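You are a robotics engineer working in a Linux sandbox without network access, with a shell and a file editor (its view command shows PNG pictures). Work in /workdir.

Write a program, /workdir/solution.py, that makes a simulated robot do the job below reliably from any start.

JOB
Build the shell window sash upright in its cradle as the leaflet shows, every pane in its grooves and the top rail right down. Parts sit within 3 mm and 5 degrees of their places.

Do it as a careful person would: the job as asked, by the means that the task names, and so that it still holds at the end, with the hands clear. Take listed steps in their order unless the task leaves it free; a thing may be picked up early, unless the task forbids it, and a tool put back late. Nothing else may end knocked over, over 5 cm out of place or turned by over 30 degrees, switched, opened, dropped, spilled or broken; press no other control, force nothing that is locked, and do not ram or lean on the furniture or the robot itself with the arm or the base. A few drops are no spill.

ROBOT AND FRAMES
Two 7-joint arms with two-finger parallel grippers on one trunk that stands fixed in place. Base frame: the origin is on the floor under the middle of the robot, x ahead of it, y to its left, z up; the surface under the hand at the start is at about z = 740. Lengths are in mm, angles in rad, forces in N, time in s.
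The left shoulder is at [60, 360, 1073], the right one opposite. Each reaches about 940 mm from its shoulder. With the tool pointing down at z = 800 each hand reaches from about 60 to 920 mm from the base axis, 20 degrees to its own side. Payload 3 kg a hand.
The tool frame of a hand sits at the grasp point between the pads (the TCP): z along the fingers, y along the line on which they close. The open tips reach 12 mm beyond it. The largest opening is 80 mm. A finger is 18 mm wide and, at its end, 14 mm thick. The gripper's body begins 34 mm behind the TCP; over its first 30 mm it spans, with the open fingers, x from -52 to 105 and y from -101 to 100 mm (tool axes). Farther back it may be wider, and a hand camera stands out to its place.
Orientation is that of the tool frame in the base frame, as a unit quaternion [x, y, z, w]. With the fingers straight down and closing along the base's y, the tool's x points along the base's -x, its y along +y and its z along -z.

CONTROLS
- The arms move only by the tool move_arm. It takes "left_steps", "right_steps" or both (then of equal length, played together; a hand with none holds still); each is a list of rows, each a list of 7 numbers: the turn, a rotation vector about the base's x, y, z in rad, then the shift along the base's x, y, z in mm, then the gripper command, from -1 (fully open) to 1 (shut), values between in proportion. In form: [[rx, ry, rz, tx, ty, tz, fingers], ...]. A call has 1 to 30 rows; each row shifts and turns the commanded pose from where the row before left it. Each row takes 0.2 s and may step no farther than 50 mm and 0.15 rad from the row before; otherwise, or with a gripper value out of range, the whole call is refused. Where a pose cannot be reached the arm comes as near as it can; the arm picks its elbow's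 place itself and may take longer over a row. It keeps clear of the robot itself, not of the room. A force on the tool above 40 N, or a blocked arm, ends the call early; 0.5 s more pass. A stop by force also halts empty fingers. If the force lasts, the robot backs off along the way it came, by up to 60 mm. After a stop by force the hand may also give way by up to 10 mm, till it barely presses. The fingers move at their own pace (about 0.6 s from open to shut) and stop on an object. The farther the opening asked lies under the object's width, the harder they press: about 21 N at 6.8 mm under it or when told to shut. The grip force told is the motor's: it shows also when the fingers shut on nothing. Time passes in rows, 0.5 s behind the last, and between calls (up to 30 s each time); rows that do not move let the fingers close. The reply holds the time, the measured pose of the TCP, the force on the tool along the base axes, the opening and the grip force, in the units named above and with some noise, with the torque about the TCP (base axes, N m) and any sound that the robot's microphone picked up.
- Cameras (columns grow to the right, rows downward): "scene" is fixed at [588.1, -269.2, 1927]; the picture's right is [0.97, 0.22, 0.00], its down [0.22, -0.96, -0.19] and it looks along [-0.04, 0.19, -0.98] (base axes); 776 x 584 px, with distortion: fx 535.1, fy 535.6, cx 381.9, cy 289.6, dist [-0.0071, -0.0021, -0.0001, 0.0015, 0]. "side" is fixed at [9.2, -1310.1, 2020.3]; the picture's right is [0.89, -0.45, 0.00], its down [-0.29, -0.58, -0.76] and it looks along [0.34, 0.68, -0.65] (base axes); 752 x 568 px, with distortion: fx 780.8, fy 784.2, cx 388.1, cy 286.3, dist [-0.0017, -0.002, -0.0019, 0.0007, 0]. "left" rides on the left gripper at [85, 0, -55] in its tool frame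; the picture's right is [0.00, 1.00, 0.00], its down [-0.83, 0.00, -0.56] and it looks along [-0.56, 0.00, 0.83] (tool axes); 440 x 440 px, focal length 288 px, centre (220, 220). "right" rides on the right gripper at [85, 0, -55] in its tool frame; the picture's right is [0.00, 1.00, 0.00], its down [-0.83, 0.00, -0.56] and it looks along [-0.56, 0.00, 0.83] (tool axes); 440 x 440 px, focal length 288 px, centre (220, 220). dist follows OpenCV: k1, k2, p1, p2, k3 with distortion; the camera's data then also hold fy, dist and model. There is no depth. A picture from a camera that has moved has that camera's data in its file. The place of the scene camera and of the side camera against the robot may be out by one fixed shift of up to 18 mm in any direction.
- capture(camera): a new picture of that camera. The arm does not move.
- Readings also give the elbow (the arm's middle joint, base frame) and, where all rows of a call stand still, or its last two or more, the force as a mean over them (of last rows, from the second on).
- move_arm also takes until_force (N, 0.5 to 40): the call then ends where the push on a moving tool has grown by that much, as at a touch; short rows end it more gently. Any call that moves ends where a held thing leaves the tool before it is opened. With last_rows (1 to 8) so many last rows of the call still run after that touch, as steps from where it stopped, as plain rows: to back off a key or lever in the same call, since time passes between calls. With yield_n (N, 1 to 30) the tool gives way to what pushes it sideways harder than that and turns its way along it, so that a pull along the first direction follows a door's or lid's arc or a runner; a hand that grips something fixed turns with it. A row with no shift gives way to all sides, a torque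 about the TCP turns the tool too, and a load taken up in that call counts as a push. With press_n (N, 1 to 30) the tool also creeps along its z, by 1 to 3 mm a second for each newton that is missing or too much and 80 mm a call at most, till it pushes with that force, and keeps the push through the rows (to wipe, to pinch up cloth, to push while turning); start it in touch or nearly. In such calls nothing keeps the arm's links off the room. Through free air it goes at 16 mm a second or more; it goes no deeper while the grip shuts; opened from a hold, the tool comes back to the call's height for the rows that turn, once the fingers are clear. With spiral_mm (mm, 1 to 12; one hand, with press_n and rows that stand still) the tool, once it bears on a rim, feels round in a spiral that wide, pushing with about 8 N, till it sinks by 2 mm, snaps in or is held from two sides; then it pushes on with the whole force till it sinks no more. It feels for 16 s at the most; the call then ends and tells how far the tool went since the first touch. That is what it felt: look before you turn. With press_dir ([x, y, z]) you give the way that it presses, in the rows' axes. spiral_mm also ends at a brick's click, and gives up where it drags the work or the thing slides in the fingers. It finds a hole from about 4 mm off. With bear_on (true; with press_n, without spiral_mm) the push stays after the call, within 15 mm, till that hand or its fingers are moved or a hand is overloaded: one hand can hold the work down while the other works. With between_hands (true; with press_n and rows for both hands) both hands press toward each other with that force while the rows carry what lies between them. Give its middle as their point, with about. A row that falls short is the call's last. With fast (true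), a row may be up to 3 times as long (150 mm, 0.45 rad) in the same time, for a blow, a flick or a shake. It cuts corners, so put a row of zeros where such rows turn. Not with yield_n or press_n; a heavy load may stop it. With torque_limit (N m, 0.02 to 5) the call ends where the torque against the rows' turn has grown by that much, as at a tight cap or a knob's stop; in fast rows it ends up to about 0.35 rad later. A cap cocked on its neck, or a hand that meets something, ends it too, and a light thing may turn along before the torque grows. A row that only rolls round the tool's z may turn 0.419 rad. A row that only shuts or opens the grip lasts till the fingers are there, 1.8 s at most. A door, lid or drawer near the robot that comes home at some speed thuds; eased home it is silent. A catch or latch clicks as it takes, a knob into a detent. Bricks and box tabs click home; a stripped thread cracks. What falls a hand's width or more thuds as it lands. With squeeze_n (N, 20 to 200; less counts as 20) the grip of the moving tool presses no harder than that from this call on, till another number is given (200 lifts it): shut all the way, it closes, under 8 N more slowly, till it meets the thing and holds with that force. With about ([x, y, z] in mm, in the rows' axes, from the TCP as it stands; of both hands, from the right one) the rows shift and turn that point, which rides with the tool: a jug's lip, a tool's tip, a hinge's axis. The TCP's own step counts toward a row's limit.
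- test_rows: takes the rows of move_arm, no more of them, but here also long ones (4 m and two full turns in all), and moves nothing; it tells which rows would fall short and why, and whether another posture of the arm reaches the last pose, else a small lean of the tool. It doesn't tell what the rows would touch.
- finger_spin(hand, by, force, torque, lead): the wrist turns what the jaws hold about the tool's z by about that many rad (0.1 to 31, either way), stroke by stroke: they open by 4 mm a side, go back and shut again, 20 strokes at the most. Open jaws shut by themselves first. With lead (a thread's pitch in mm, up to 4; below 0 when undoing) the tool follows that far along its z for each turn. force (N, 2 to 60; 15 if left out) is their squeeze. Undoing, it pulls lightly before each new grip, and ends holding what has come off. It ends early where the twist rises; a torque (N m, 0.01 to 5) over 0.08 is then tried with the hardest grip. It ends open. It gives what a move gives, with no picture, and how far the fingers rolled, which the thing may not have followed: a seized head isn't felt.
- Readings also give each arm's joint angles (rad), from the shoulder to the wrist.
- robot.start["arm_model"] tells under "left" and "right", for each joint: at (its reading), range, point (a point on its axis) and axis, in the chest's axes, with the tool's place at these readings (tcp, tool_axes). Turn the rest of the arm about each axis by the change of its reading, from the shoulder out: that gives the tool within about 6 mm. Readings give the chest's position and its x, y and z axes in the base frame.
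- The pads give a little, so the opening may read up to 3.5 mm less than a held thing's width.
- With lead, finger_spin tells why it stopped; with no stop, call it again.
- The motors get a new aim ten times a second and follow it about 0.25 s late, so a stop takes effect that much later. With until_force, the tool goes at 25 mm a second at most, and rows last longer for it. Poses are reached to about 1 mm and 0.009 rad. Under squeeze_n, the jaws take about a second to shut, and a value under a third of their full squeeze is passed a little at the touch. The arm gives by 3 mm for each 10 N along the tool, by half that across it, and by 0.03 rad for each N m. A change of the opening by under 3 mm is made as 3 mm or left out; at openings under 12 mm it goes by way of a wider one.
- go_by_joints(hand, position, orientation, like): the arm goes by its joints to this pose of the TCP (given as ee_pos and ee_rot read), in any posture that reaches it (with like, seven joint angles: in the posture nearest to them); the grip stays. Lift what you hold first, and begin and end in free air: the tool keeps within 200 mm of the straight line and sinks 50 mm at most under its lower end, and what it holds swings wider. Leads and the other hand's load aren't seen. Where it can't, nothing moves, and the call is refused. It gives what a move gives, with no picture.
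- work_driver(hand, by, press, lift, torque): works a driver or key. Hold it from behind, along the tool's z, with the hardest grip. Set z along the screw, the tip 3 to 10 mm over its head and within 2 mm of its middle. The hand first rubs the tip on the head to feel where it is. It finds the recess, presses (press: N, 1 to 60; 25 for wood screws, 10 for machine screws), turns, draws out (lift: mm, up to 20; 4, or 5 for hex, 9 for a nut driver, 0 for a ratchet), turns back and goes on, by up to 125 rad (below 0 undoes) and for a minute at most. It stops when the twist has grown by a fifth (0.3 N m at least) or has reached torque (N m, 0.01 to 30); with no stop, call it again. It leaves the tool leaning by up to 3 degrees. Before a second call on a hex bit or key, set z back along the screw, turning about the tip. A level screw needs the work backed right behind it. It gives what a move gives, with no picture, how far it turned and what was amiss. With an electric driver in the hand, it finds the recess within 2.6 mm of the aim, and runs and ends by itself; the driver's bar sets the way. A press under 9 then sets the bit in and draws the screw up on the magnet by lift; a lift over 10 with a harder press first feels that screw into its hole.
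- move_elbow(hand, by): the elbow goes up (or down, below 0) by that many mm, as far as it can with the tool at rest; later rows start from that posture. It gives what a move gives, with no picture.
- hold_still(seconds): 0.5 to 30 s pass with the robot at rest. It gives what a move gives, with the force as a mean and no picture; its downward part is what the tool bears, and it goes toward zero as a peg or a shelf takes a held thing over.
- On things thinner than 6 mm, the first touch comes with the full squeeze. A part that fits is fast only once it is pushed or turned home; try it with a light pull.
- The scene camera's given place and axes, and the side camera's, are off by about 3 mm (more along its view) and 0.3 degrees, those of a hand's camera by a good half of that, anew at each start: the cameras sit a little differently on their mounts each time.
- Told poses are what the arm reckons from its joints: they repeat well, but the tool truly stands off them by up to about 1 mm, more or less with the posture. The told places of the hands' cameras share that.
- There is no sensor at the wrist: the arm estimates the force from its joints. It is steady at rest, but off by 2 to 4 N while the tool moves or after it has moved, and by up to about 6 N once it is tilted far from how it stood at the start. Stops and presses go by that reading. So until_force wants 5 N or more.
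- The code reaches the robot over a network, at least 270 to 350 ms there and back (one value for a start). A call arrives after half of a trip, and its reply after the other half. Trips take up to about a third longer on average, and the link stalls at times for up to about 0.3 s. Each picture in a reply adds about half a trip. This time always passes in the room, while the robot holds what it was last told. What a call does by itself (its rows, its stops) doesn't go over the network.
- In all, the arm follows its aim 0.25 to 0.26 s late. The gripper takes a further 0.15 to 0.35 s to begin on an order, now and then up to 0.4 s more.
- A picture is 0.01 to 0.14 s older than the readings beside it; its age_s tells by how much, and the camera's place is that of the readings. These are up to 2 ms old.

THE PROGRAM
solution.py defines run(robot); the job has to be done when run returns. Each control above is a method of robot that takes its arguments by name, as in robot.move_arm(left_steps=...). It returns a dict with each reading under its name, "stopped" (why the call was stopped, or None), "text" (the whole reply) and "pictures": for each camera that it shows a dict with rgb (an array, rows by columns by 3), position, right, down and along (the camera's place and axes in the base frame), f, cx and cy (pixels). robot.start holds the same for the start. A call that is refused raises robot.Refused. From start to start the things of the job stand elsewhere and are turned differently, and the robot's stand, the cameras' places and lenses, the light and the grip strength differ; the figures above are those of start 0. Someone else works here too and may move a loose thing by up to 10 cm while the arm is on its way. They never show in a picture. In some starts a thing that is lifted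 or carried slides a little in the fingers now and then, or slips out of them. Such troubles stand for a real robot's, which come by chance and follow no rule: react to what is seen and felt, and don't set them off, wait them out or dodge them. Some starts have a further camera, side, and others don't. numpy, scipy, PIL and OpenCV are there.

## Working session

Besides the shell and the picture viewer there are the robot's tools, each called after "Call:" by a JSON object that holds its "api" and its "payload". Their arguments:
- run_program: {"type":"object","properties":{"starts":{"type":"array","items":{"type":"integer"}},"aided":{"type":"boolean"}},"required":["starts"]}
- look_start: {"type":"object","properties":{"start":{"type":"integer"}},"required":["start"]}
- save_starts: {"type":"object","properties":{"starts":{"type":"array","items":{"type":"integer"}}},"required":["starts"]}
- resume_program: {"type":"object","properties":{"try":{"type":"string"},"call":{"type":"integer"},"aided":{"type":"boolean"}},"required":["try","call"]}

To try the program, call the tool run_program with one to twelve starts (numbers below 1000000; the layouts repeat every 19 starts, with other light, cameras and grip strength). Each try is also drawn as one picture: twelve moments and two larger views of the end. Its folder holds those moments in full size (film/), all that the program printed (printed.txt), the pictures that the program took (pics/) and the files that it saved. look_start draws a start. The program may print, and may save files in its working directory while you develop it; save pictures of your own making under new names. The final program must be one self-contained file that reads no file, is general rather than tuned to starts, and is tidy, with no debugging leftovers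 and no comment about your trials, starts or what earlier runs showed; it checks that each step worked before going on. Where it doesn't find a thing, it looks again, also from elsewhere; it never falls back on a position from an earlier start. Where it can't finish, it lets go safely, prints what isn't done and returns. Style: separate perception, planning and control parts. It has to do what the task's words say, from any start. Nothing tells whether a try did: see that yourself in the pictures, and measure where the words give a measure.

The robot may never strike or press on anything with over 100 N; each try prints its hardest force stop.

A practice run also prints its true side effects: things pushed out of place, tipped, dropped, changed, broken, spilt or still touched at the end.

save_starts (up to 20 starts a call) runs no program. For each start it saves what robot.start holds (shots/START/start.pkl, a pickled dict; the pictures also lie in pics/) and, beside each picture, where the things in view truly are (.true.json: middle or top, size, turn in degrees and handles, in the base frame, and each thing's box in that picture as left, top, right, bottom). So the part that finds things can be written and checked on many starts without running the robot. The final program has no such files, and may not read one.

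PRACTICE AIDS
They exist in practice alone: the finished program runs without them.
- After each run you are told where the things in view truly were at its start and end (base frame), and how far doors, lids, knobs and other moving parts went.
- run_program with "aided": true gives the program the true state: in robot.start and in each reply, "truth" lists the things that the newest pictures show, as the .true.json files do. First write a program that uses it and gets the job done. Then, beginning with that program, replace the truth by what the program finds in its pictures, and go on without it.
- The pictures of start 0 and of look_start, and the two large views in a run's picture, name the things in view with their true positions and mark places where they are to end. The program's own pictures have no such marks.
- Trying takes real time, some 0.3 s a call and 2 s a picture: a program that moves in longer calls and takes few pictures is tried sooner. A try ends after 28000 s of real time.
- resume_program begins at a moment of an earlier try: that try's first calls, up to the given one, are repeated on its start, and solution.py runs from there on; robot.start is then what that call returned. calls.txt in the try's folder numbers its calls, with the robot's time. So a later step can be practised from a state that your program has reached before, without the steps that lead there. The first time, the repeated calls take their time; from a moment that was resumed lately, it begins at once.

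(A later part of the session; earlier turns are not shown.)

```bash
cd /workdir && cat dev/pv.py; ls runs/025_start75/pics | grep png | tr '\n' ' '; cat src/21_find.py
```

```text
"""pv.py RUN scale n... : pictures with the last fits of that call drawn on."""
from ev import *
S=load_src(); globals().update(S); E=events(sys.argv[1]); sc=float(sys.argv[2]); ims=[]
for n in map(int,sys.argv[3:]):
    p=pic(E,n); im=cv2.resize(p['rgb'][:,:,::-1].copy(),None,fx=sc,fy=sc,interpolation=cv2.INTER_CUBIC); v=View(p)
    last={}
    for e in E:
        if e[1]=='fit' and e[0] in(n,n+1) and e[3]!='sash':
            for vp in e[6]:
                if norm(vp[:3,3]-v.eye)<12: last[(e[3],tuple((e[4][:3,3]/25).round()))]=(e[3],e[5],vp)
    for k,pose,vp in list(last.values())[-6:]:
        v.pose=vp; P=apply(pose,SHAPES[k].points[::2]); P=P[v.sees(P,[(SHAPES[k],pose)])]
        for q in v.project(P): cv2.circle(im,tuple(np.rint((q+.5)*sc-.5).astype(int)),0,(0,255,0),-1)
    if p['down'][2]>0.5: im=im[::-1,::-1].copy()
    cv2.putText(im,str(n),(5,20),0,0.7,(0,0,255),2); ims.append(im)
mont(ims,'../v/a.png',2 if len(ims) in(2,4) else 3,1)
000_left.png 000_right.png 000_scene.png 000_side.png 005_right.png 007_right.png 010_right.png 012_right.png 017_left.png 020_left.png 023_right.png 031_left.png 032_right.png 037_left.png 039_right.png 056_left.png 069_right.png 080_left.png 081_right.png 086_left.png 091_right.png 105_left.png 113_right.png 114_left.png 119_right.png 121_right.png 135_left.png 136_right.png 140_left.png 144_right.png 152_left.png 153_right.png 157_left.png 159_right.png 170_right.png 178_left.png 179_right.png 184_left.png 190_right.png 196_left.png 197_right.png 202_left.png 205_left.png 214_right.png 215_left.png 219_right.png 221_left.png 229_right.png 230_left.png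 235_right.png 237_left.png 246_right.png 247_left.png 251_right.png 254_left.png 261_right.png 262_left.png 266_right.png 269_left.png 276_right.png 277_left.png 281_right.png 282_left.png 286_right.png 288_right.png 291_left.png 302_left.png 309_right.png 310_left.png 314_right.png 315_left.png 319_right.png 321_left.png 325_right.png 330_right.png 341_left.png 347_right.png 348_left.png 353_right.png 356_left.png 363_right.png 364_left.png 368_right.png 374_left.png 381_right.png 382_left.png 386_right.png 391_left.png 398_left.png 400_left.png 402_left.png 405_left.png 412_right.png 413_left.png 417_right.png 420_right.png 422_right.png 424_right.png 426_right.png 430_left.png 432_left.png 436_right.png 438_right.png 440_right.png 442_right.png 446_left.png 448_left.png 452_left.png 460_left.png 

def camera_mount(picture, opening):
    """How a hand's camera sits off its told place, from where it sees the open fingers."""
    edges = np.array([
        [(10.86, 13.03, -4.01), (10.95, 12.88, 7.99)], [(11.03, 7.99, -3.99), (10.74, 8.02, 8.01)],
        [(7.78, 8.8, 11.0), (7.77, 12.5, 10.94)], [(7.65, 1.01, 10.75), (7.9, 7.5, 10.87)],
        [(-8.75, 0.51, -5.01), (-8.85, 6.5, -5.13)], [(8.0, 6.68, -6.84), (-8.0, 6.75, -6.75)],
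        [(10.78, 13.99, -6.22), (11.81, 18.44, -14.23)], [(-6.73, 6.61, -6.33), (-7.14, 11.95, -16.35)],
        [(11.53, 5.72, -6.42), (11.6, 12.35, -16.42)]])
    fingers = Shape([box(0.01, 0.01, 0.01)], mirrored(edges + (0, opening / 2, 0), "y"), 0.7)
    view = View(picture)
    fit = fit_shape(fingers, view.tool, (2, 2, 2, 0.15, 0.15, 0.15), [view])
    return inverse(CAMERA_IN_TOOL) @ inverse(fit.pose) @ view.tool @ CAMERA_IN_TOOL if fit.good() else np.eye(4)


# =============================================================================
# Perception: finding things on the table
# =============================================================================

WORK_AREA = (250.0, -720.0), (1020.0, 720.0)
CLEAR_RACK = 0.38
GROOVE_DIP = 0.9


def warmth(rgb):
    """High on the sash's wood, against the table and the grey fixtures."""
    return np.log(np.maximum(rgb[..., 0] - 0.6 * rgb[..., 1] - 0.4 * rgb[..., 2], 0) + 8)


def paleness(rgb):
    """High on the grey fixtures and the leaflet, against the table and the wood."""
    return np.log(np.maximum(rgb[..., 2] - 0.45 * rgb[..., 0], 0) + 8)


def colours(view, points):
    return view.sample(view.smooth, view.project(points)[None])[0]


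def box_pairs(x, y):
    """Points just inside a rectangle's outline, and their partners just outside it."""
    inset = min(0.5 * y, 7.0)
    along = np.linspace(-1, 1, int(np.clip(x / 11, 4, 10))) * (x - 8)
    across = np.linspace(-1, 1, 3) * (y - inset)
    inner = [(a, s * (y - inset)) for a in along for s in SIGNS] + [(s * (x - 7), a) for a in across for s in SIGNS]
    outer = [(a, s * (y + 8)) for a in along for s in SIGNS] + [(s * (x + 8), a) for a in across for s in SIGNS]
    return np.array([inner, outer])


class Chart:
    """One measure of colour from several views, laid onto a level plane."""

    CELL = 3.0

    def __init__(self, views, measure, area, z, screens=()):
        self.low = np.array(area[0], float)
        xs, ys = (np.arange(a, b, self.CELL) for a, b in zip(*area))
        self.points = np.stack([*np.meshgrid(xs, ys, indexing="ij"), np.full((len(xs), len(ys)), z)], -1)
        total, weight = np.zeros((2, len(xs), len(ys)))
        for view in views:
            rays, pixels = self.points - view.eye, view.project(self.points)
            trust = view.sample(view.clear(screens), pixels) * (rays @ view.pose[:3, 2] > 20)
            trust *= (rays[..., 2] / norm(rays, axis=2)) ** 6 * (view.focal[0] / rays[..., 2]) ** 4
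            total += trust * view.sample(measure(cv2.GaussianBlur(view.rgb, (0, 0), 1.0)), pixels)
            weight += trust
        self.value = np.where(weight > 1e-5, total / (weight + 1e-12), np.nan).astype(np.float32)

    def blank(self, thing, margin=4.0):
        """Forgets what lies within a thing's outline."""
        cells = (apply(thing.pose, thing.shape.corners)[:, 1::-1] - self.low[::-1]) / self.CELL
        outline = cv2.convexHull(np.rint(cells).astype(np.int32))
        mask = np.zeros(self.value.shape, np.uint8)
        cv2.fillConvexPoly(mask, outline, 1)
        cv2.polylines(mask, [outline], True, 1, int(2 * margin / self.CELL) + 1)
        self.value[mask > 0] = np.nan

    def outlines(self, pairs, headings, contrast, least=0.35):
        """Level poses at which the inner points of the pairs outshine the outer ones, best first."""
        pad = int(norm(pairs, axis=2).max() / self.CELL) + 2
        padded = np.pad(self.value / contrast, pad, constant_values=np.nan)
        rows, columns = self.value.shape
        best, best_heading = np.zeros((2, rows, columns), np.float32)
        for angle in headings:
            cells = np.rint(pairs @ turn(z=angle)[:2, :2].T / self.CELL).astype(int) + pad
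            score = np.zeros_like(best)
            for (i, j), (k, m) in zip(*cells):
                step = padded[i:i + rows, j:j + columns] - padded[k:k + rows, m:m + columns]
                cv2.patchNaNs(step, 0.1)
                score += np.tanh(step)
            best_heading[score > best] = angle
            best = np.maximum(best, score)
        peaks = np.argwhere((best >= cv2.dilate(best, np.ones((7, 7), np.uint8))) & (best > least * pairs.shape[1]))
        peaks = sorted(map(tuple, peaks), key=lambda cell: -best[cell])
        return [shift(*self.points[cell][:2], TABLE) @ turn(z=float(best_heading[cell])) for cell in peaks]


def level_sigma(pose, slide, spin, lift=0.5):
    """The sigma of a thing that rests on one face: it slides and spins only."""
    up = np.abs(pose[2, :3]) > 0.7
    return np.r_[np.where(up, lift, slide), np.where(up, spin, 0.1)]


def fit_rack(guess, slots, pane, views, screens, reach):
    """Fits the rack with panes in these slots.  Its grain shows faint edges everywhere, so the clearest fit wins."""
    shape = Shape.joined([(SHAPES["rack"], np.eye(4))] + [(pane, slot) for slot in slots])
    guesses = [guess @ shift(y=by) for by in np.arange(-reach, reach + 1, 7)]
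    fits = [fit_shape(shape, one, (3, 3, 0.7, 0.25, 0.25, 1), views, screens) for one in guesses]
    return max(fits, key=lambda fit: fit.clarity)


def find_rack(views, slots, known, like=0.0):
    """The best fit of the rack, which looks the same either way round, with a heading near the given one."""
    chart = Chart(views, paleness, WORK_AREA, TABLE + 13)
    for thing in known:
        chart.blank(thing)
    guesses = chart.outlines(box_pairs(90, 106), like + deg(np.arange(-90, 90, 3)), 0.4)[:3]
    fits = [fit_rack(guess, slots, SHAPES["pane"], views, screens_of(known), 21) for guess in guesses]
    return max(fits, key=lambda fit: fit.clarity * (fit.count > 100), default=Fit(None))


def find_fixtures(views):
    """The leaflet, the cradle and the full rack, as far as they are found."""
    chart = Chart(views, paleness, WORK_AREA, TABLE + 13)
    edge = np.linspace(-195, 195, 10)
    leaflet = np.array([[(9, y) for y in edge] + [(x, s * 198) for x in (8, 16, 24) for s in SIGNS],
                        [(-10, y) for y in edge] + [(x, s * 232) for x in (8, 16, 24) for s in SIGNS]])
    found = {}
    for kind, pairs, headings, contrast in (("leaflet", leaflet, np.arange(-20, 21, 2), 1.5),
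                                            ("cradle", box_pairs(198, 42), np.arange(60, 121, 2), 0.4)):
        screens = screens_of(found.values())
        guesses = chart.outlines(pairs, deg(headings), contrast)[:3]
        fits = [fit_shape(SHAPES[kind], guess, level_sigma(guess, 5, 1.5), views, screens) for guess in guesses]
        fit = max(fits, key=lambda one: one.support, default=None)
        if fit and fit.good(0.35):
            found[kind] = Thing(kind, spot_of(fit.pose))
            chart.blank(found[kind])
    fit = find_rack(views, RACK_SLOTS, list(found.values()))
    if fit.clarity > CLEAR_RACK:
        found["rack"] = Thing("rack", spot_of(fit.pose))
    return found


def find_table_end(view, start, screens):
    """The y of the table's left end: the first clear, straight edge left of a point; infinite if there is none."""
    guesses = [shift(*start) @ shift(y=by) for by in range(0, 500, 10)]
    fits = [fit_shape(TABLE_END, guess, (0, 4, 0, 0, 0, 1), [view], screens) for guess in guesses]
    least = max(0.4, 0.8 * max(fit.clarity for fit in fits if fit.count > 25 or not fit.clarity))
    return next((fit.pose[1, 3] for fit in fits if fit.count > 25 and fit.clarity > least), np.inf)


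def groove_dip(shape, pose, views, screens):
    """How bright a part is along the middle of its z face, against the rest of that face; None if no view shows it."""
    along, dips = np.linspace(-1, 1, 30) * 0.85 * min(shape.high[0], 65), []
    points = apply(pose, corners(along, np.linspace(-6, 6, 13), shape.high[2:]))
    for view in views:
        seen = view.sees(points, [(shape, pose)] + screens).reshape(30, 13).all(1)
        pixels = view.project(points).reshape(30, 13, 2)
        if seen.sum() > 8 and norm(pixels[15, 0] - pixels[15, -1]) > 5:
            profile = np.median(view.sample(view.smooth[..., 0], pixels)[seen], axis=0)
            dips.append(profile[3:-3].min() / min(profile[:4].max(), profile[-4:].max()))
    return min(dips, default=None)


def turned_to_groove(stile, view, screens):
    """The pose of a stile that lies on its side, from whether the flank in view has the groove."""
    for flank, other in itertools.permutations((stile.pose, stile.pose @ turn(x=np.pi))):
        dip = groove_dip(stile.shape, flank, [view], screens)
        if dip is not None:
            return flank if dip < GROOVE_DIP else other
    return None


def refit(part, views, screens, slide):
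    """Fits a lying part near its pose, as level if it lies flat on the table and else as lying anyhow."""
    spin = np.degrees(0.4 * slide / part.shape.high[0]) + 1
    sigma = level_sigma(part.pose, slide, spin) if part.lies_flat else (slide, slide, slide, 8, spin + 1, spin + 1)
    if part.kind == "pane":
        fits = [fit_shape(shape, part.pose, sigma, views, screens) for shape in (part.shape, PANE_IN_GLARE)]
        return max(fits, key=lambda fit: fit.clarity)
    return fit_along(part.shape, part.pose, sigma, views, screens)


def fit_lying(kind, floor, views, screens):
    """Fits a wooden part as lying on a floor frame, with a groove up or else any other face."""
    def rolled(roll):
        return refit(Thing(kind, SHAPES[kind].laid(floor, deg(roll))), views, screens, 4.0)

    fit = rolled(0)
    if (groove_dip(SHAPES[kind], fit.pose, views, screens) or 0) < GROOVE_DIP:
        return fit
    return max(rolled(180) if kind == "stile" else fit, rolled(90), key=lambda one: one.support)


def support_under(spot, half, things):
    """The floor frame on which a part over this spot would come to rest, given what lies there."""
    points = apply(inverse(spot), np.vstack([apply(thing.pose, thing.shape.skin) for thing in things]))
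    along, up = np.vstack([points[(np.abs(points) < (*half, 75)).all(1), ::2], (-half[0], 0), (half[0], 0)]).T
    slopes = np.linspace(-1, 1, 101)
    heights = (up - np.outer(slopes, along)).max(1)
    return spot @ shift(z=heights.min()) @ turn(y=-np.arctan(slopes[heights.argmin()]))


def overlaps(pose, other, half):
    along, across = np.abs((pose[:2, 3] - other[:2, 3]) @ turn(z=heading(other))[:2, :2])
    return along < 1.5 * half[0] and across < 14


def has_room(part, things):
    """Whether a part's pose keeps its axis out of the things."""
    axis = apply(part.pose, np.outer(np.linspace(-0.9, 0.9, 25), part.shape.high * (1, 0, 0)))
    return all(thing.shape.distance(apply(inverse(thing.pose), axis)).min() > 3 for thing in things)


def tall_screens(things):
    return screens_of(thing for thing in things if thing.top > TABLE + 60)


def find_wood(views, wanted, known, level=17.0):
    """Finds wooden parts of the wanted kinds (a list, with repeats) whose tops are about that far above the table.
    Returns each with the support of its fit."""
    wanted, found, raised_up = list(wanted), {}, level > 20
    chart = Chart(views, warmth, WORK_AREA, TABLE + level, tall_screens(known))
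    for thing in known:
        if thing.top <= TABLE + 60 and not (raised_up and thing.kind in ("cradle", "rack")):
            chart.blank(thing, 0 if thing.kind in ("cradle", "rack") else 4)
    for kinds, half, step in ((("rail",), (176, 13), 2), (("stile", "mullion"), (93, 11), 4), (("bar",), (30, 10), 12)):
        if not set(kinds) & set(wanted):
            continue
        tried, fits, most = [], [], sum(map(wanted.count, kinds)) + 2
        for spot in chart.outlines(box_pairs(*half), deg(np.arange(0, 180, step)), 0.6):
            if len(tried) < most and not any(overlaps(spot, other, half) for other in tried):
                tried.append(spot)
                floor = support_under(spot, half, known) if raised_up else spot
                screens = screens_of([*known, *found])
                fits += [(kind, fit_lying(kind, floor, views, screens)) for kind in kinds if kind in wanted]
        for kind, fit in sorted(fits, key=lambda pair: -pair[1].support):
            part = Thing(kind, fit.pose)
            if kind in wanted and fit.good(0.55, 20) and has_room(part, [*known, *found]):
                wanted.remove(kind)
                found[part] = fit.support
                chart.blank(part)
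    return found


def outshines(pane, view, screens, end):
    """Along how much of its outline a pane at this pose is paler than what lies round it on the table."""
    side = np.array([[(along, 0, PANE_HALF + by) for along in np.linspace(-27, 27, 10)] for by in (-4, 5)])
    inner, outer = np.concatenate([apply(pane @ turn(y=deg(by)), side) for by in (0, 90, 180, 270)], axis=1)
    seen = view.sees(inner, screens) & view.sees(outer, screens) & (outer[:, 1] < end - 3)
    return np.sum(seen & (paleness(colours(view, inner)) > paleness(colours(view, outer)) + 0.2)) / max(seen.sum(), 18)


def is_fallen_pane(pose, views, things, end):
    """Whether a pose is one in which a pane could lie, on the table or against a thing, and a view shows one there."""
    pane = Thing("pane", pose)
    points = apply(pose, pane.shape.skin)
    gap = min(thing.shape.distance(apply(inverse(thing.pose), points)).min() for thing in things)
    rests = (pane.lies_flat or gap < 7) and points[:, 2].min() > TABLE - 6
    apart = all(norm(thing.centre - pane.centre) > 22 for thing in things if thing.kind == "pane")
    return rests and apart and any(outshines(pose, view, screens_of(things), end) > 0.8 for view in views)


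def find_panes(views, count, known, end):
    """Finds up to that many fallen panes, flat or leaning.  Returns each with the support of its fit."""
    found, shape = {}, SHAPES["pane"]
    chart = Chart(views, paleness, WORK_AREA, TABLE + 10, tall_screens(known))
    for spot in chart.outlines(box_pairs(PANE_HALF - 3, PANE_HALF - 3), deg(np.arange(0, 90, 10)), 0.4)[:count + 5]:
        if len(found) < count:
            screens, near = screens_of([*known, *found]), [view for view in views if view.sees(spot[None, :3, 3])[0]]
            guesses = [shape.laid(spot, deg(90)), shape.laid(support_under(spot, (20, 20), known), deg(90))]
            guesses += [shape.laid(spot @ turn(z=deg(by)), deg(roll))
                        for by in (0, 90, 180, 270) for roll in (72, 54, 36)]
            fits = [refit(Thing("pane", guess), near, screens, 5.0) for guess in guesses]
            for fit in sorted(fits, key=lambda one: -one.clarity - 0.1 * (one is fits[0])):
                if fit.good(0.6, 25) and is_fallen_pane(fit.pose, near, [*known, *found], end):
                    found[Thing("pane", facing_out(fit.pose))] = fit.support
                    break
    return found
```

```bash
cd /workdir && sed -n 140,345p src/10_geometry.py; cat src/41_eyes.py
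```

```text
        whole.tangents = np.vstack([shape.tangents @ pose[:3, :3].T for shape, pose in members])
        return whole

    def skin(self):
        """Points spread over the surface, finer on a small thing than on a large one."""
        spacing = np.clip(np.sort(self.high - self.low)[1] / 20, 4.0, 12.0)
        points = []
        for solid in self.solids:
            for a, b, c in solid[ConvexHull(solid).simplices]:
                for u in np.linspace(0, 1, int(max(norm(b - a), norm(c - a)) / spacing * 1.5) + 2):
                    count = int(u * norm(c - b) / spacing * 1.5) + 2
                    points.append(np.linspace(a + u * (b - a), a + u * (c - a), count))
        points = np.vstack([self.corners] + points)
        return points[np.unique(np.floor(points / spacing), axis=0, return_index=True)[1]]

    def laid(self, floor, roll):
        """The shape's pose when it is rolled about its x and set on a floor frame."""
        return floor @ shift(z=-apply(turn(x=roll), self.corners)[:, 2].min()) @ turn(x=roll)

    def distance(self, points):
        """About how far points, given in the shape's frame, lie outside it."""
        return np.min([(p[:, :3] @ points.T + p[:, 3:]).max(0) for p in self.planes], axis=0)

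    def hides(self, eye, points):
        """Which of the points lie behind the shape as seen from the eye."""
        hidden = np.zeros(len(points), bool)
        rays = points - eye
        for planes in self.planes:
            height = planes[:, :3] @ eye + planes[:, 3] + 0.08
            slope = rays @ planes[:, :3].T
            slope[np.abs(slope) < 1e-9] = 1e-9
            meet = -height / slope
            enter = np.where(slope < 0, meet, 0).max(1)
            leave = np.where(slope > 0, meet, 1).min(1)
            hidden |= np.maximum(enter, 0) < np.minimum(leave, 1)
        return hidden


# A wooden part's frame: x along it, y across its grooves, z out of a grooved face.
RAIL_HALF = (176.0, 13.0, 14.0)
UPRIGHT_HALF = 93.5
SHOULDER = 66.4
PANE_HALF = 33.0
SLOTS = (-157.0, -76.0, 0.0, 76.0, 157.0)


def rail_shape(mullion=76.0, stile=157.0, short=4.7, long=9.7, across=6.1, mouth=2.55):
    x, y, z = RAIL_HALF
    stops = [short, mullion - short, mullion + short, stile - long, stile + long, x]
    edges = [((0, y, z), (x, y, z)), ((x, y, 0), (x, y, z)), ((x, mouth, z), (x, y, z))]
    edges += [((a, mouth, z), (b, mouth, z)) for a, b in zip(stops[::2], stops[1::2])]
    edges += [((a, across, z), (b, across, z)) for a, b in zip([0] + stops[1:-1:2], stops[::2])]
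    edges += [((a, mouth, z), (a, across, z)) for a in stops[:-1]]
    return Shape([box(x, y, z)], mirrored(edges, "xyz"), 1.5)


def upright_shape(y, z, tenon_z, grooves, tenon_y=6.05, taper=6.0, lead=2.4, groove=1.6, flare=3.7):
    neck, tip_y, tip_z = UPRIGHT_HALF - taper, tenon_y - lead, tenon_z - lead
    edges = chain([(0, y, z), (SHOULDER, y, z), (SHOULDER, y, 0)])
    edges += chain([(SHOULDER, tenon_y, tenon_z), (neck, tenon_y, tenon_z), (UPRIGHT_HALF, tip_y, tip_z)])
    edges += chain([(UPRIGHT_HALF, 0, tip_z), (UPRIGHT_HALF, tip_y, tip_z), (UPRIGHT_HALF, tip_y, 0)])
    grooved = chain([(0, groove, z), (SHOULDER - 7, groove, z), (SHOULDER, flare, z), (SHOULDER, y, z)])
    plain = [((SHOULDER, 0, -z), (SHOULDER, y, -z))]
    faces = mirrored(grooved, "xyz") if grooves == 2 else mirrored(grooved + plain, "xy")
    core = np.vstack([box(neck, tenon_y, tenon_z), box(UPRIGHT_HALF, tip_y, tip_z)])
    return Shape([box(SHOULDER, y, z), core], mirrored(edges, "xyz") + faces)


def bar_shape(x=29.7, y=10.0, z=7.0, mouth=2.6):
    edges = chain([(0, y, z), (x, y, z), (x, y, 0)]) + chain([(0, mouth, z), (x, mouth, z), (x, y, z)])
    return Shape([box(x, y, z), box(32.6, 1.0, 3.5)], mirrored(edges, "xyz"), 0.9)


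def pane_shape(half, y=0.0, clip=1.6):
    """A pane's frame: x and z along its edges, y out of its face.  Only from close by does it show two outlines."""
    outline = np.array([(0, y, half), (half - clip, y, half), (half, y, half - clip), (half, y, 0)])
    return Shape([np.vstack(mirrored([outline + (0, 0.05, 0)], "xyz"))], mirrored(chain(outline), "xyz" if y else "xz"))


def cradle_shape(x=198.5, y=42.5, floor=15.0, top=35.0, stop=176.6, cheek=115.4, gap=13.3, outer=30.0, lead=3.0):
    """The cradle's frame: on the table under its middle, x along it."""
    edges = chain([(0, y, floor), (x, y, floor), (x, 0, floor)]) + chain([(0, y, 0), (x, y, 0), (x, 0, 0)])
    edges += [((x, y, 0), (x, y, floor))]
    edges += chain([(x, 0, top), (x, outer, top), (stop + lead, outer, top), (stop + lead, 0, top)])
    edges += rectangle((cheek, stop), (gap + lead, outer), top)
    edges += chain([(x, outer, top), (x, outer, floor), (cheek, outer, floor), (cheek, outer, top)])
    edges += chain([(cheek, outer, floor), (cheek, gap, floor), (cheek, gap, top - 5), (stop, gap, top - 5)])
    cheeks = np.vstack([corners((cheek, stop), (gap, outer), (floor, top - 5)),
                        corners((cheek, stop), (gap + lead, outer), (top,))])
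    ends = np.vstack([corners((stop, x), (-outer, outer), (floor, top - 5)),
                      corners((stop + lead, x), (-outer, outer), (top,))])
    solids = [corners((-x, x), (-y, y), (0, floor))] + mirrored([cheeks], "xy") + mirrored([ends], "x")
    return Shape(solids, mirrored(edges, "xy"), 1.5)


def rack_shape(x=91.0, y=106.5, top=22.3):
    """The rack's frame: on the table under its middle, x along its slots."""
    spans = (-x, x), (-y, y), (0, top)
    return Shape([corners(*spans)], box_edges(*spans), 2.0)


def leaflet_shape(y=210.0, foot=195.0, lean=149.0, low=9.0, top=268.0):
    """The leaflet's frame: on the table under the middle of its lower edge, x away from the robot."""
    board = [(0, -y, low), (0, y, low), (lean, y, top), (lean, -y, top)]
    solids = [np.vstack([board, np.add(board, (4, 0, -2))]), corners((0, foot), (-y, y), (0, 4))]
    return Shape(solids, ring(board), 4.0)


SHAPES = {
    "rail": rail_shape(),
    "stile": upright_shape(13.0, 13.0, 9.7, grooves=1),
    "mullion": upright_shape(10.0, 8.0, 4.7, grooves=2),
    "bar": bar_shape(),
    "pane": pane_shape(PANE_HALF + 0.3),
    "cradle": cradle_shape(),
    "rack": rack_shape(),
    "leaflet": leaflet_shape(),
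    "margin": Shape([corners((-900, -600), (-380, 330), (0, 50))]),
}
TABLE_END = Shape([box(0.01, 0.01, 0.01)], [((-110, 0, 0), (110, 0, 0))], 3.0)
PANE_CLOSE_UP = pane_shape(PANE_HALF - 0.2, 0.6)
PANE_IN_GLARE = pane_shape(PANE_HALF + 1.3)  # a bright thing looks larger than it is
RACK_SLOTS = [shift(x, y, 6.0 + PANE_HALF) for x in (-44, 44) for y in (-84, -28, 28, 84)]


class Thing:
    """A part or a fixture, where it is believed to be."""

    def __init__(self, kind, pose):
        self.kind, self.shape, self.pose = kind, SHAPES[kind], pose

    @property
    def centre(self):
        return self.pose[:3, 3]

    @property
    def top(self):
        return apply(self.pose, self.shape.corners)[:, 2].max()

    @property
    def floor(self):
        """The frame that a lying part rests on: under its middle, x along it, y level."""
        frame = moved_to(spot_of(self.pose) @ turn(y=-np.arcsin(self.pose[2, 0])), *self.centre)
        return frame @ shift(z=apply(inverse(frame) @ self.pose, self.shape.corners)[:, 2].min())

    @property
    def flat(self):
        """The nearest pose in which the part lies flat on the table."""
        return self.shape.laid(spot_of(self.pose), np.round(roll_of(self.pose) / deg(90)) * deg(90))

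    @property
    def lies_flat(self):
        return np.abs(apply(self.pose, self.shape.corners) - apply(self.flat, self.shape.corners)).max() < 2.5

    @property
    def on_its_side(self):
        return abs(self.flat[2, 2]) < 0.5

    @property
    def racked(self):
        """Whether it is a pane that stands upright, as it only does in a slot."""
        return self.kind == "pane" and abs(self.pose[2, 1]) < 0.1

    @property
    def fallen(self):
        return self.kind == "pane" and not self.racked


def facing_out(pane):
    """A fallen pane's pose with its z toward the edge to take it by: the highest, or else the leftmost."""
    return max((pane @ turn(y=deg(by)) for by in (0, 90, 180, 270)), key=lambda pose: pose[2, 2] + 0.3 * pose[1, 2])


def screens_of(things, but=None):
    return [(thing.shape, thing.pose) for thing in things if thing is not but]


def finger_solids(opening):
    """Both fingers in the tool frame, a little oversized."""
    inner = opening / 2
    tip = np.vstack([corners((-9.5, 9.5), (inner, inner + 14), (-5.5, 10)),
                     corners((-7.5, 7.5), (inner, inner + 14), (12.2,))])
    stem = np.vstack([corners((-10, 10), (inner + 6, inner + 14), (-5,)),
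                      corners((-11, 11), (inner + 12, inner + 27), (-16, -36))])
    root = corners((-11, 11), (inner, inner + 27), (-21, -36))
    return mirrored([tip, stem, root], "y")


@functools.lru_cache(maxsize=None)
def fingers_shape(opening):
    return Shape(finger_solids(opening))


@functools.lru_cache(maxsize=None)
def hand_shape(opening):
    """The gripper with its fingers, its camera and the wrist behind it, in the tool frame."""
    body = np.vstack([corners((-22, 22), (-101, 101), (-34,)), corners((-33, 33), (-103, 103), (-90, -100))])
    plug = corners((-53, -27), (-17, 17), (-76, -37))
    camera = [(x, y, z) for x, z in ((73, -61), (97, -45), (113, -66), (88, -81)) for y in (-15, 15)]
    bracket = [(x, y, z) for x, z in ((85, -64), (90, -78), (30, -97), (30, -84)) for y in (-12, 12)]
    flange = corners((-35, 35), (-92, 102), (-100, -152))
    return Shape(finger_solids(opening) + [body, plug, camera, bracket, flange, column(54, (-100, -292))])



# =============================================================================
# Control: looking
# =============================================================================

STOCK = ["rail"] * 2 + ["stile"] * 2 + ["mullion"] * 3 + ["bar"] * 4 + ["pane"] * 8
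OVERVIEW = {"right": [(480, -60), (790, -60), (790, -460), (480, -460)], "left": [(480, 330), (790, 330)]}
FROM_ABOVE = [(450, 0, 10), (450, 0, 20), (450, 0, 30)]
ASLANT = [(distance, yaw, slope) for distance in (430, 500) for slope in (25, 35) for yaw in (40, -40, 20, -20)]
FROM_THE_FRONT = sorted(itertools.product((320, 350, 390, 440), (0, 8, 15, 22, 30, 42, 55), (70, 63, 77, 55)),
                        key=lambda stance: (stance[0] - 320) / 60 + stance[1] / 12 + abs(stance[2] - 70) / 14)


class Lookout:
    """Takes the pictures that keep the belief about the world true."""

    def __init__(self, hands):
        self.hands = hands

    @property
    def world(self):
        return self.hands.world

    def overview(self, stances):
        views = []
        for side, targets in OVERVIEW.items():
            hand = self.hands[side]
            self.hands.park(self.hands.other(hand))
            views += [self.hands.look_at(hand, (x, y, TABLE), stances) for x, y in targets]
        return [view for view in views if view]

    def survey(self):
        """Finds the fixtures and the parts."""
        views = []
        for stances in (FROM_ABOVE, ASLANT):
            views += self.overview(stances)
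            fixtures = find_fixtures(views)
            if len(fixtures) == 3:
                fixtures["margin"] = Thing("margin", fixtures["cradle"].pose)
                panes = [Thing("pane", fixtures["rack"].pose @ slot) for slot in RACK_SLOTS]
                self.hands.world = World(fixtures, panes)
                self.take_stock(views, stances is ASLANT)
                if not self.missing():
                    return
        if self.world is None:
            raise Setback("the cradle, the rack or the leaflet was not found")

    def missing(self):
        """The kinds of the parts whose whereabouts are unknown."""
        kinds = list(STOCK)
        for part in self.world.things() + [hand.part for hand in self.hands if hand.part]:
            if part.kind in kinds:
                kinds.remove(part.kind)
        return kinds

    def find_again(self, hand, part):
        """Looks at a loose part from the hand that is over it.  Tells whether it is there."""
        world, views = self.world, [self.hands.look(hand)]
        if part.racked:
            fit = fit_rack(world.rack.pose, world.slots, PANE_CLOSE_UP, views, (), 7)
            if fit.clarity > CLEAR_RACK:
                world.move_rack(fit.pose)
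            return fit.clarity > CLEAR_RACK
        fit = refit(part, views, screens_of(world.things(), part), 2.5)
        if fit.good(0.6):
            part.pose = fit.pose
        else:
            world.loose.remove(part)
        return fit.good(0.6)

    def check_rack(self, views):
        """Looks for the rack if the views show that it is not where it was."""
        world = self.world
        others = world.things([world.rack] + world.panes)
        fit = fit_rack(world.rack.pose, world.slots, SHAPES["pane"], views, screens_of(others), 0)
        if fit.count > 100 and fit.clarity < CLEAR_RACK + 0.1:
            fit = max(fit, find_rack(views, world.slots, others, heading(world.rack.pose)), key=lambda one: one.clarity)
        if fit.count > 100 and fit.clarity > CLEAR_RACK:
            world.move_rack(fit.pose)

    def take_stock(self, views, heaped=False):
        """Strikes off the lying parts that are not where they were, and looks for all that are missing:
        on the table and, if they may be heaped, on top of other things."""
        world = self.world
        self.check_rack(views)
        for part in [part for part in world.loose if not part.racked]:
            fit = refit(part, views, screens_of(world.things(), part), 2.5)
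            if fit.good(0.6, 30):
                part.pose = fit.pose
            elif fit.count >= 30:
                world.loose.remove(part)
        for level in (17, 32, 48) if heaped else (17,):
            if set(self.missing()) - {"pane"}:
                self.enter(find_wood(views, self.missing(), world.things(), level))
        if "pane" in self.missing():
            self.find_end()
            self.enter(find_panes(views, self.missing().count("pane"), world.things(), world.end))
        world.settle()

    def enter(self, found):
        """Takes finds into the world; those that are faint or lie oddly only if a closer look bears them out."""
        self.world.loose += found
        for part, support in found.items():
            if (support < 0.75 or not part.lies_flat or part.on_its_side) and not self.inspect(part):
                self.world.loose.remove(part)

    def inspect(self, part):
        """Looks at a find from close by.  Tells whether it is there."""
        sideways = part.kind == "stile" and part.on_its_side
        yaws = np.degrees(sorted(wrap(heading(part.pose) + deg([90, -90, 60, -60, 120, -120, 30, -30])), key=abs))
        stances = list(itertools.product((260, 340), yaws, (45, 35) if sideways or part.racked else (20, 35, 5)))
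        others = self.world.things([part])
        for hand in sorted(self.hands, key=lambda one: -OUTWARD[one.side] * part.centre[1]):
            self.hands.park(self.hands.other(hand))
            view = self.hands.look_at(hand, part.centre, stances)
            fit = (fit_in_slot if part.racked else refit)(part, [view] if view else [], screens_of(others), 4.0)
            if fit.good(0.75) and (not part.fallen or is_fallen_pane(fit.pose, [view], others, self.world.end)):
                part.pose = fit.pose
                pose = turned_to_groove(part, view, screens_of(others)) if sideways else fit.pose
                if pose is not None:
                    part.pose = pose
                    return True
        return False

    def find_end(self):
        """Finds the table's left end, if that is not known yet."""
        world, hand = self.world, self.hands["left"]
        for stances in (FROM_ABOVE, ASLANT):
            if world.end == np.inf:
                view = self.hands.look_at(hand, world.cradle.centre + (-230, 560, 0), stances)
                if view:
                    world.end = find_table_end(view, world.cradle.centre + (-270, 300, 0), screens_of(world.things()))

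    def look_round(self, point):
        """Takes stock of what lies round a point.  Returns the views."""
        hand = self.hands["left" if point[1] > 0 else "right"]
        self.hands.park(self.hands.other(hand))
        views = [self.hands.look_at(hand, (*point[:2], TABLE), [(400, 0, 10)] + FROM_ABOVE + ASLANT)]
        views = [view for view in views if view]
        self.take_stock(views)
        return views

    def look_everywhere(self, views):
        """Adds to the views till no part is missing."""
        for stances in (FROM_ABOVE, ASLANT):
            if self.missing():
                views = views + self.overview(stances)
                self.take_stock(views, stances is ASLANT)

    def search(self, point):
        self.look_everywhere(self.look_round(point))

    def align(self, view):
        """Sets a view right against what stands of the sash.  Tells whether that worked."""
        world = self.world
        members = [(part.shape, place.pose) for place, part in world.built.items() if part.kind != "pane"]
        screens = [part for part in world.built.values() if part.kind == "pane"] + [world.cradle] * bool(members)
        held = [(hand.part.shape, hand.pose @ hand.in_hand) for hand in self.hands if hand.part]
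        sash = Shape.joined(members or [(world.cradle.shape, np.eye(4))])
        return align_view(view, sash, world.cradle.pose, screens_of(screens) + held)

    def watch(self, hand, place, skip=0):
        """A picture of a place from the front."""
        target = self.world.goal(place)[:3, 3] + (0, 0, 0.5 * place.rise - 30 * (place.kind in ("stile", "mullion")))
        stances = [(distance, -OUTWARD[hand.side] * yaw, slope)
                   for distance, yaw, slope in FROM_THE_FRONT if yaw >= skip]
        view = self.hands.look_at(hand, target, stances)
        if view:
            self.align(view)
        return view

    def locate_held(self, hand, place, attempt):
        """Where the held part is against the sash, as a pose in the tool frame."""
        outside = self.watch(self.hands.other(hand), place, 22 * (attempt % 3 == 2))
        own = self.hands.look(hand)
        aligned = self.align(own)
        views = [outside] if outside else []
        if hand.part.kind != "pane" and (aligned or not views):
            views.append(own)
        if not views:
            return hand.in_hand
        fit = fit_held(hand.part, own.tool @ hand.in_hand, own.tool, views, screens_of(self.world.things()))
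        if not fit.good(0.55, 20):
            return None
        if fit.good(0.75, 20):
            hand.in_hand = inverse(own.tool) @ fit.pose
        return inverse(hand.pose) @ fit.pose

    def height(self, hand, place):
        """How far a built part stands above its place; None if the hand's camera can't find it there."""
        heights, from_the_front = [], (hand.pose @ CAMERA_IN_TOOL)[2, 2] > -0.65
        for skip in (None, 22, 0) if from_the_front else (0, 22):
            view = self.hands.look(hand) if skip is None else self.watch(hand, place, skip)
            if view and (skip is not None or self.align(view)):
                height = height_above(self.world.built[place], place.entry + 4, view, self.world.things())
                heights += [] if height is None else [height]
            if len(heights) == 2 or min(heights, default=np.inf) < place.play:
                break
        return min(heights, default=None)
```

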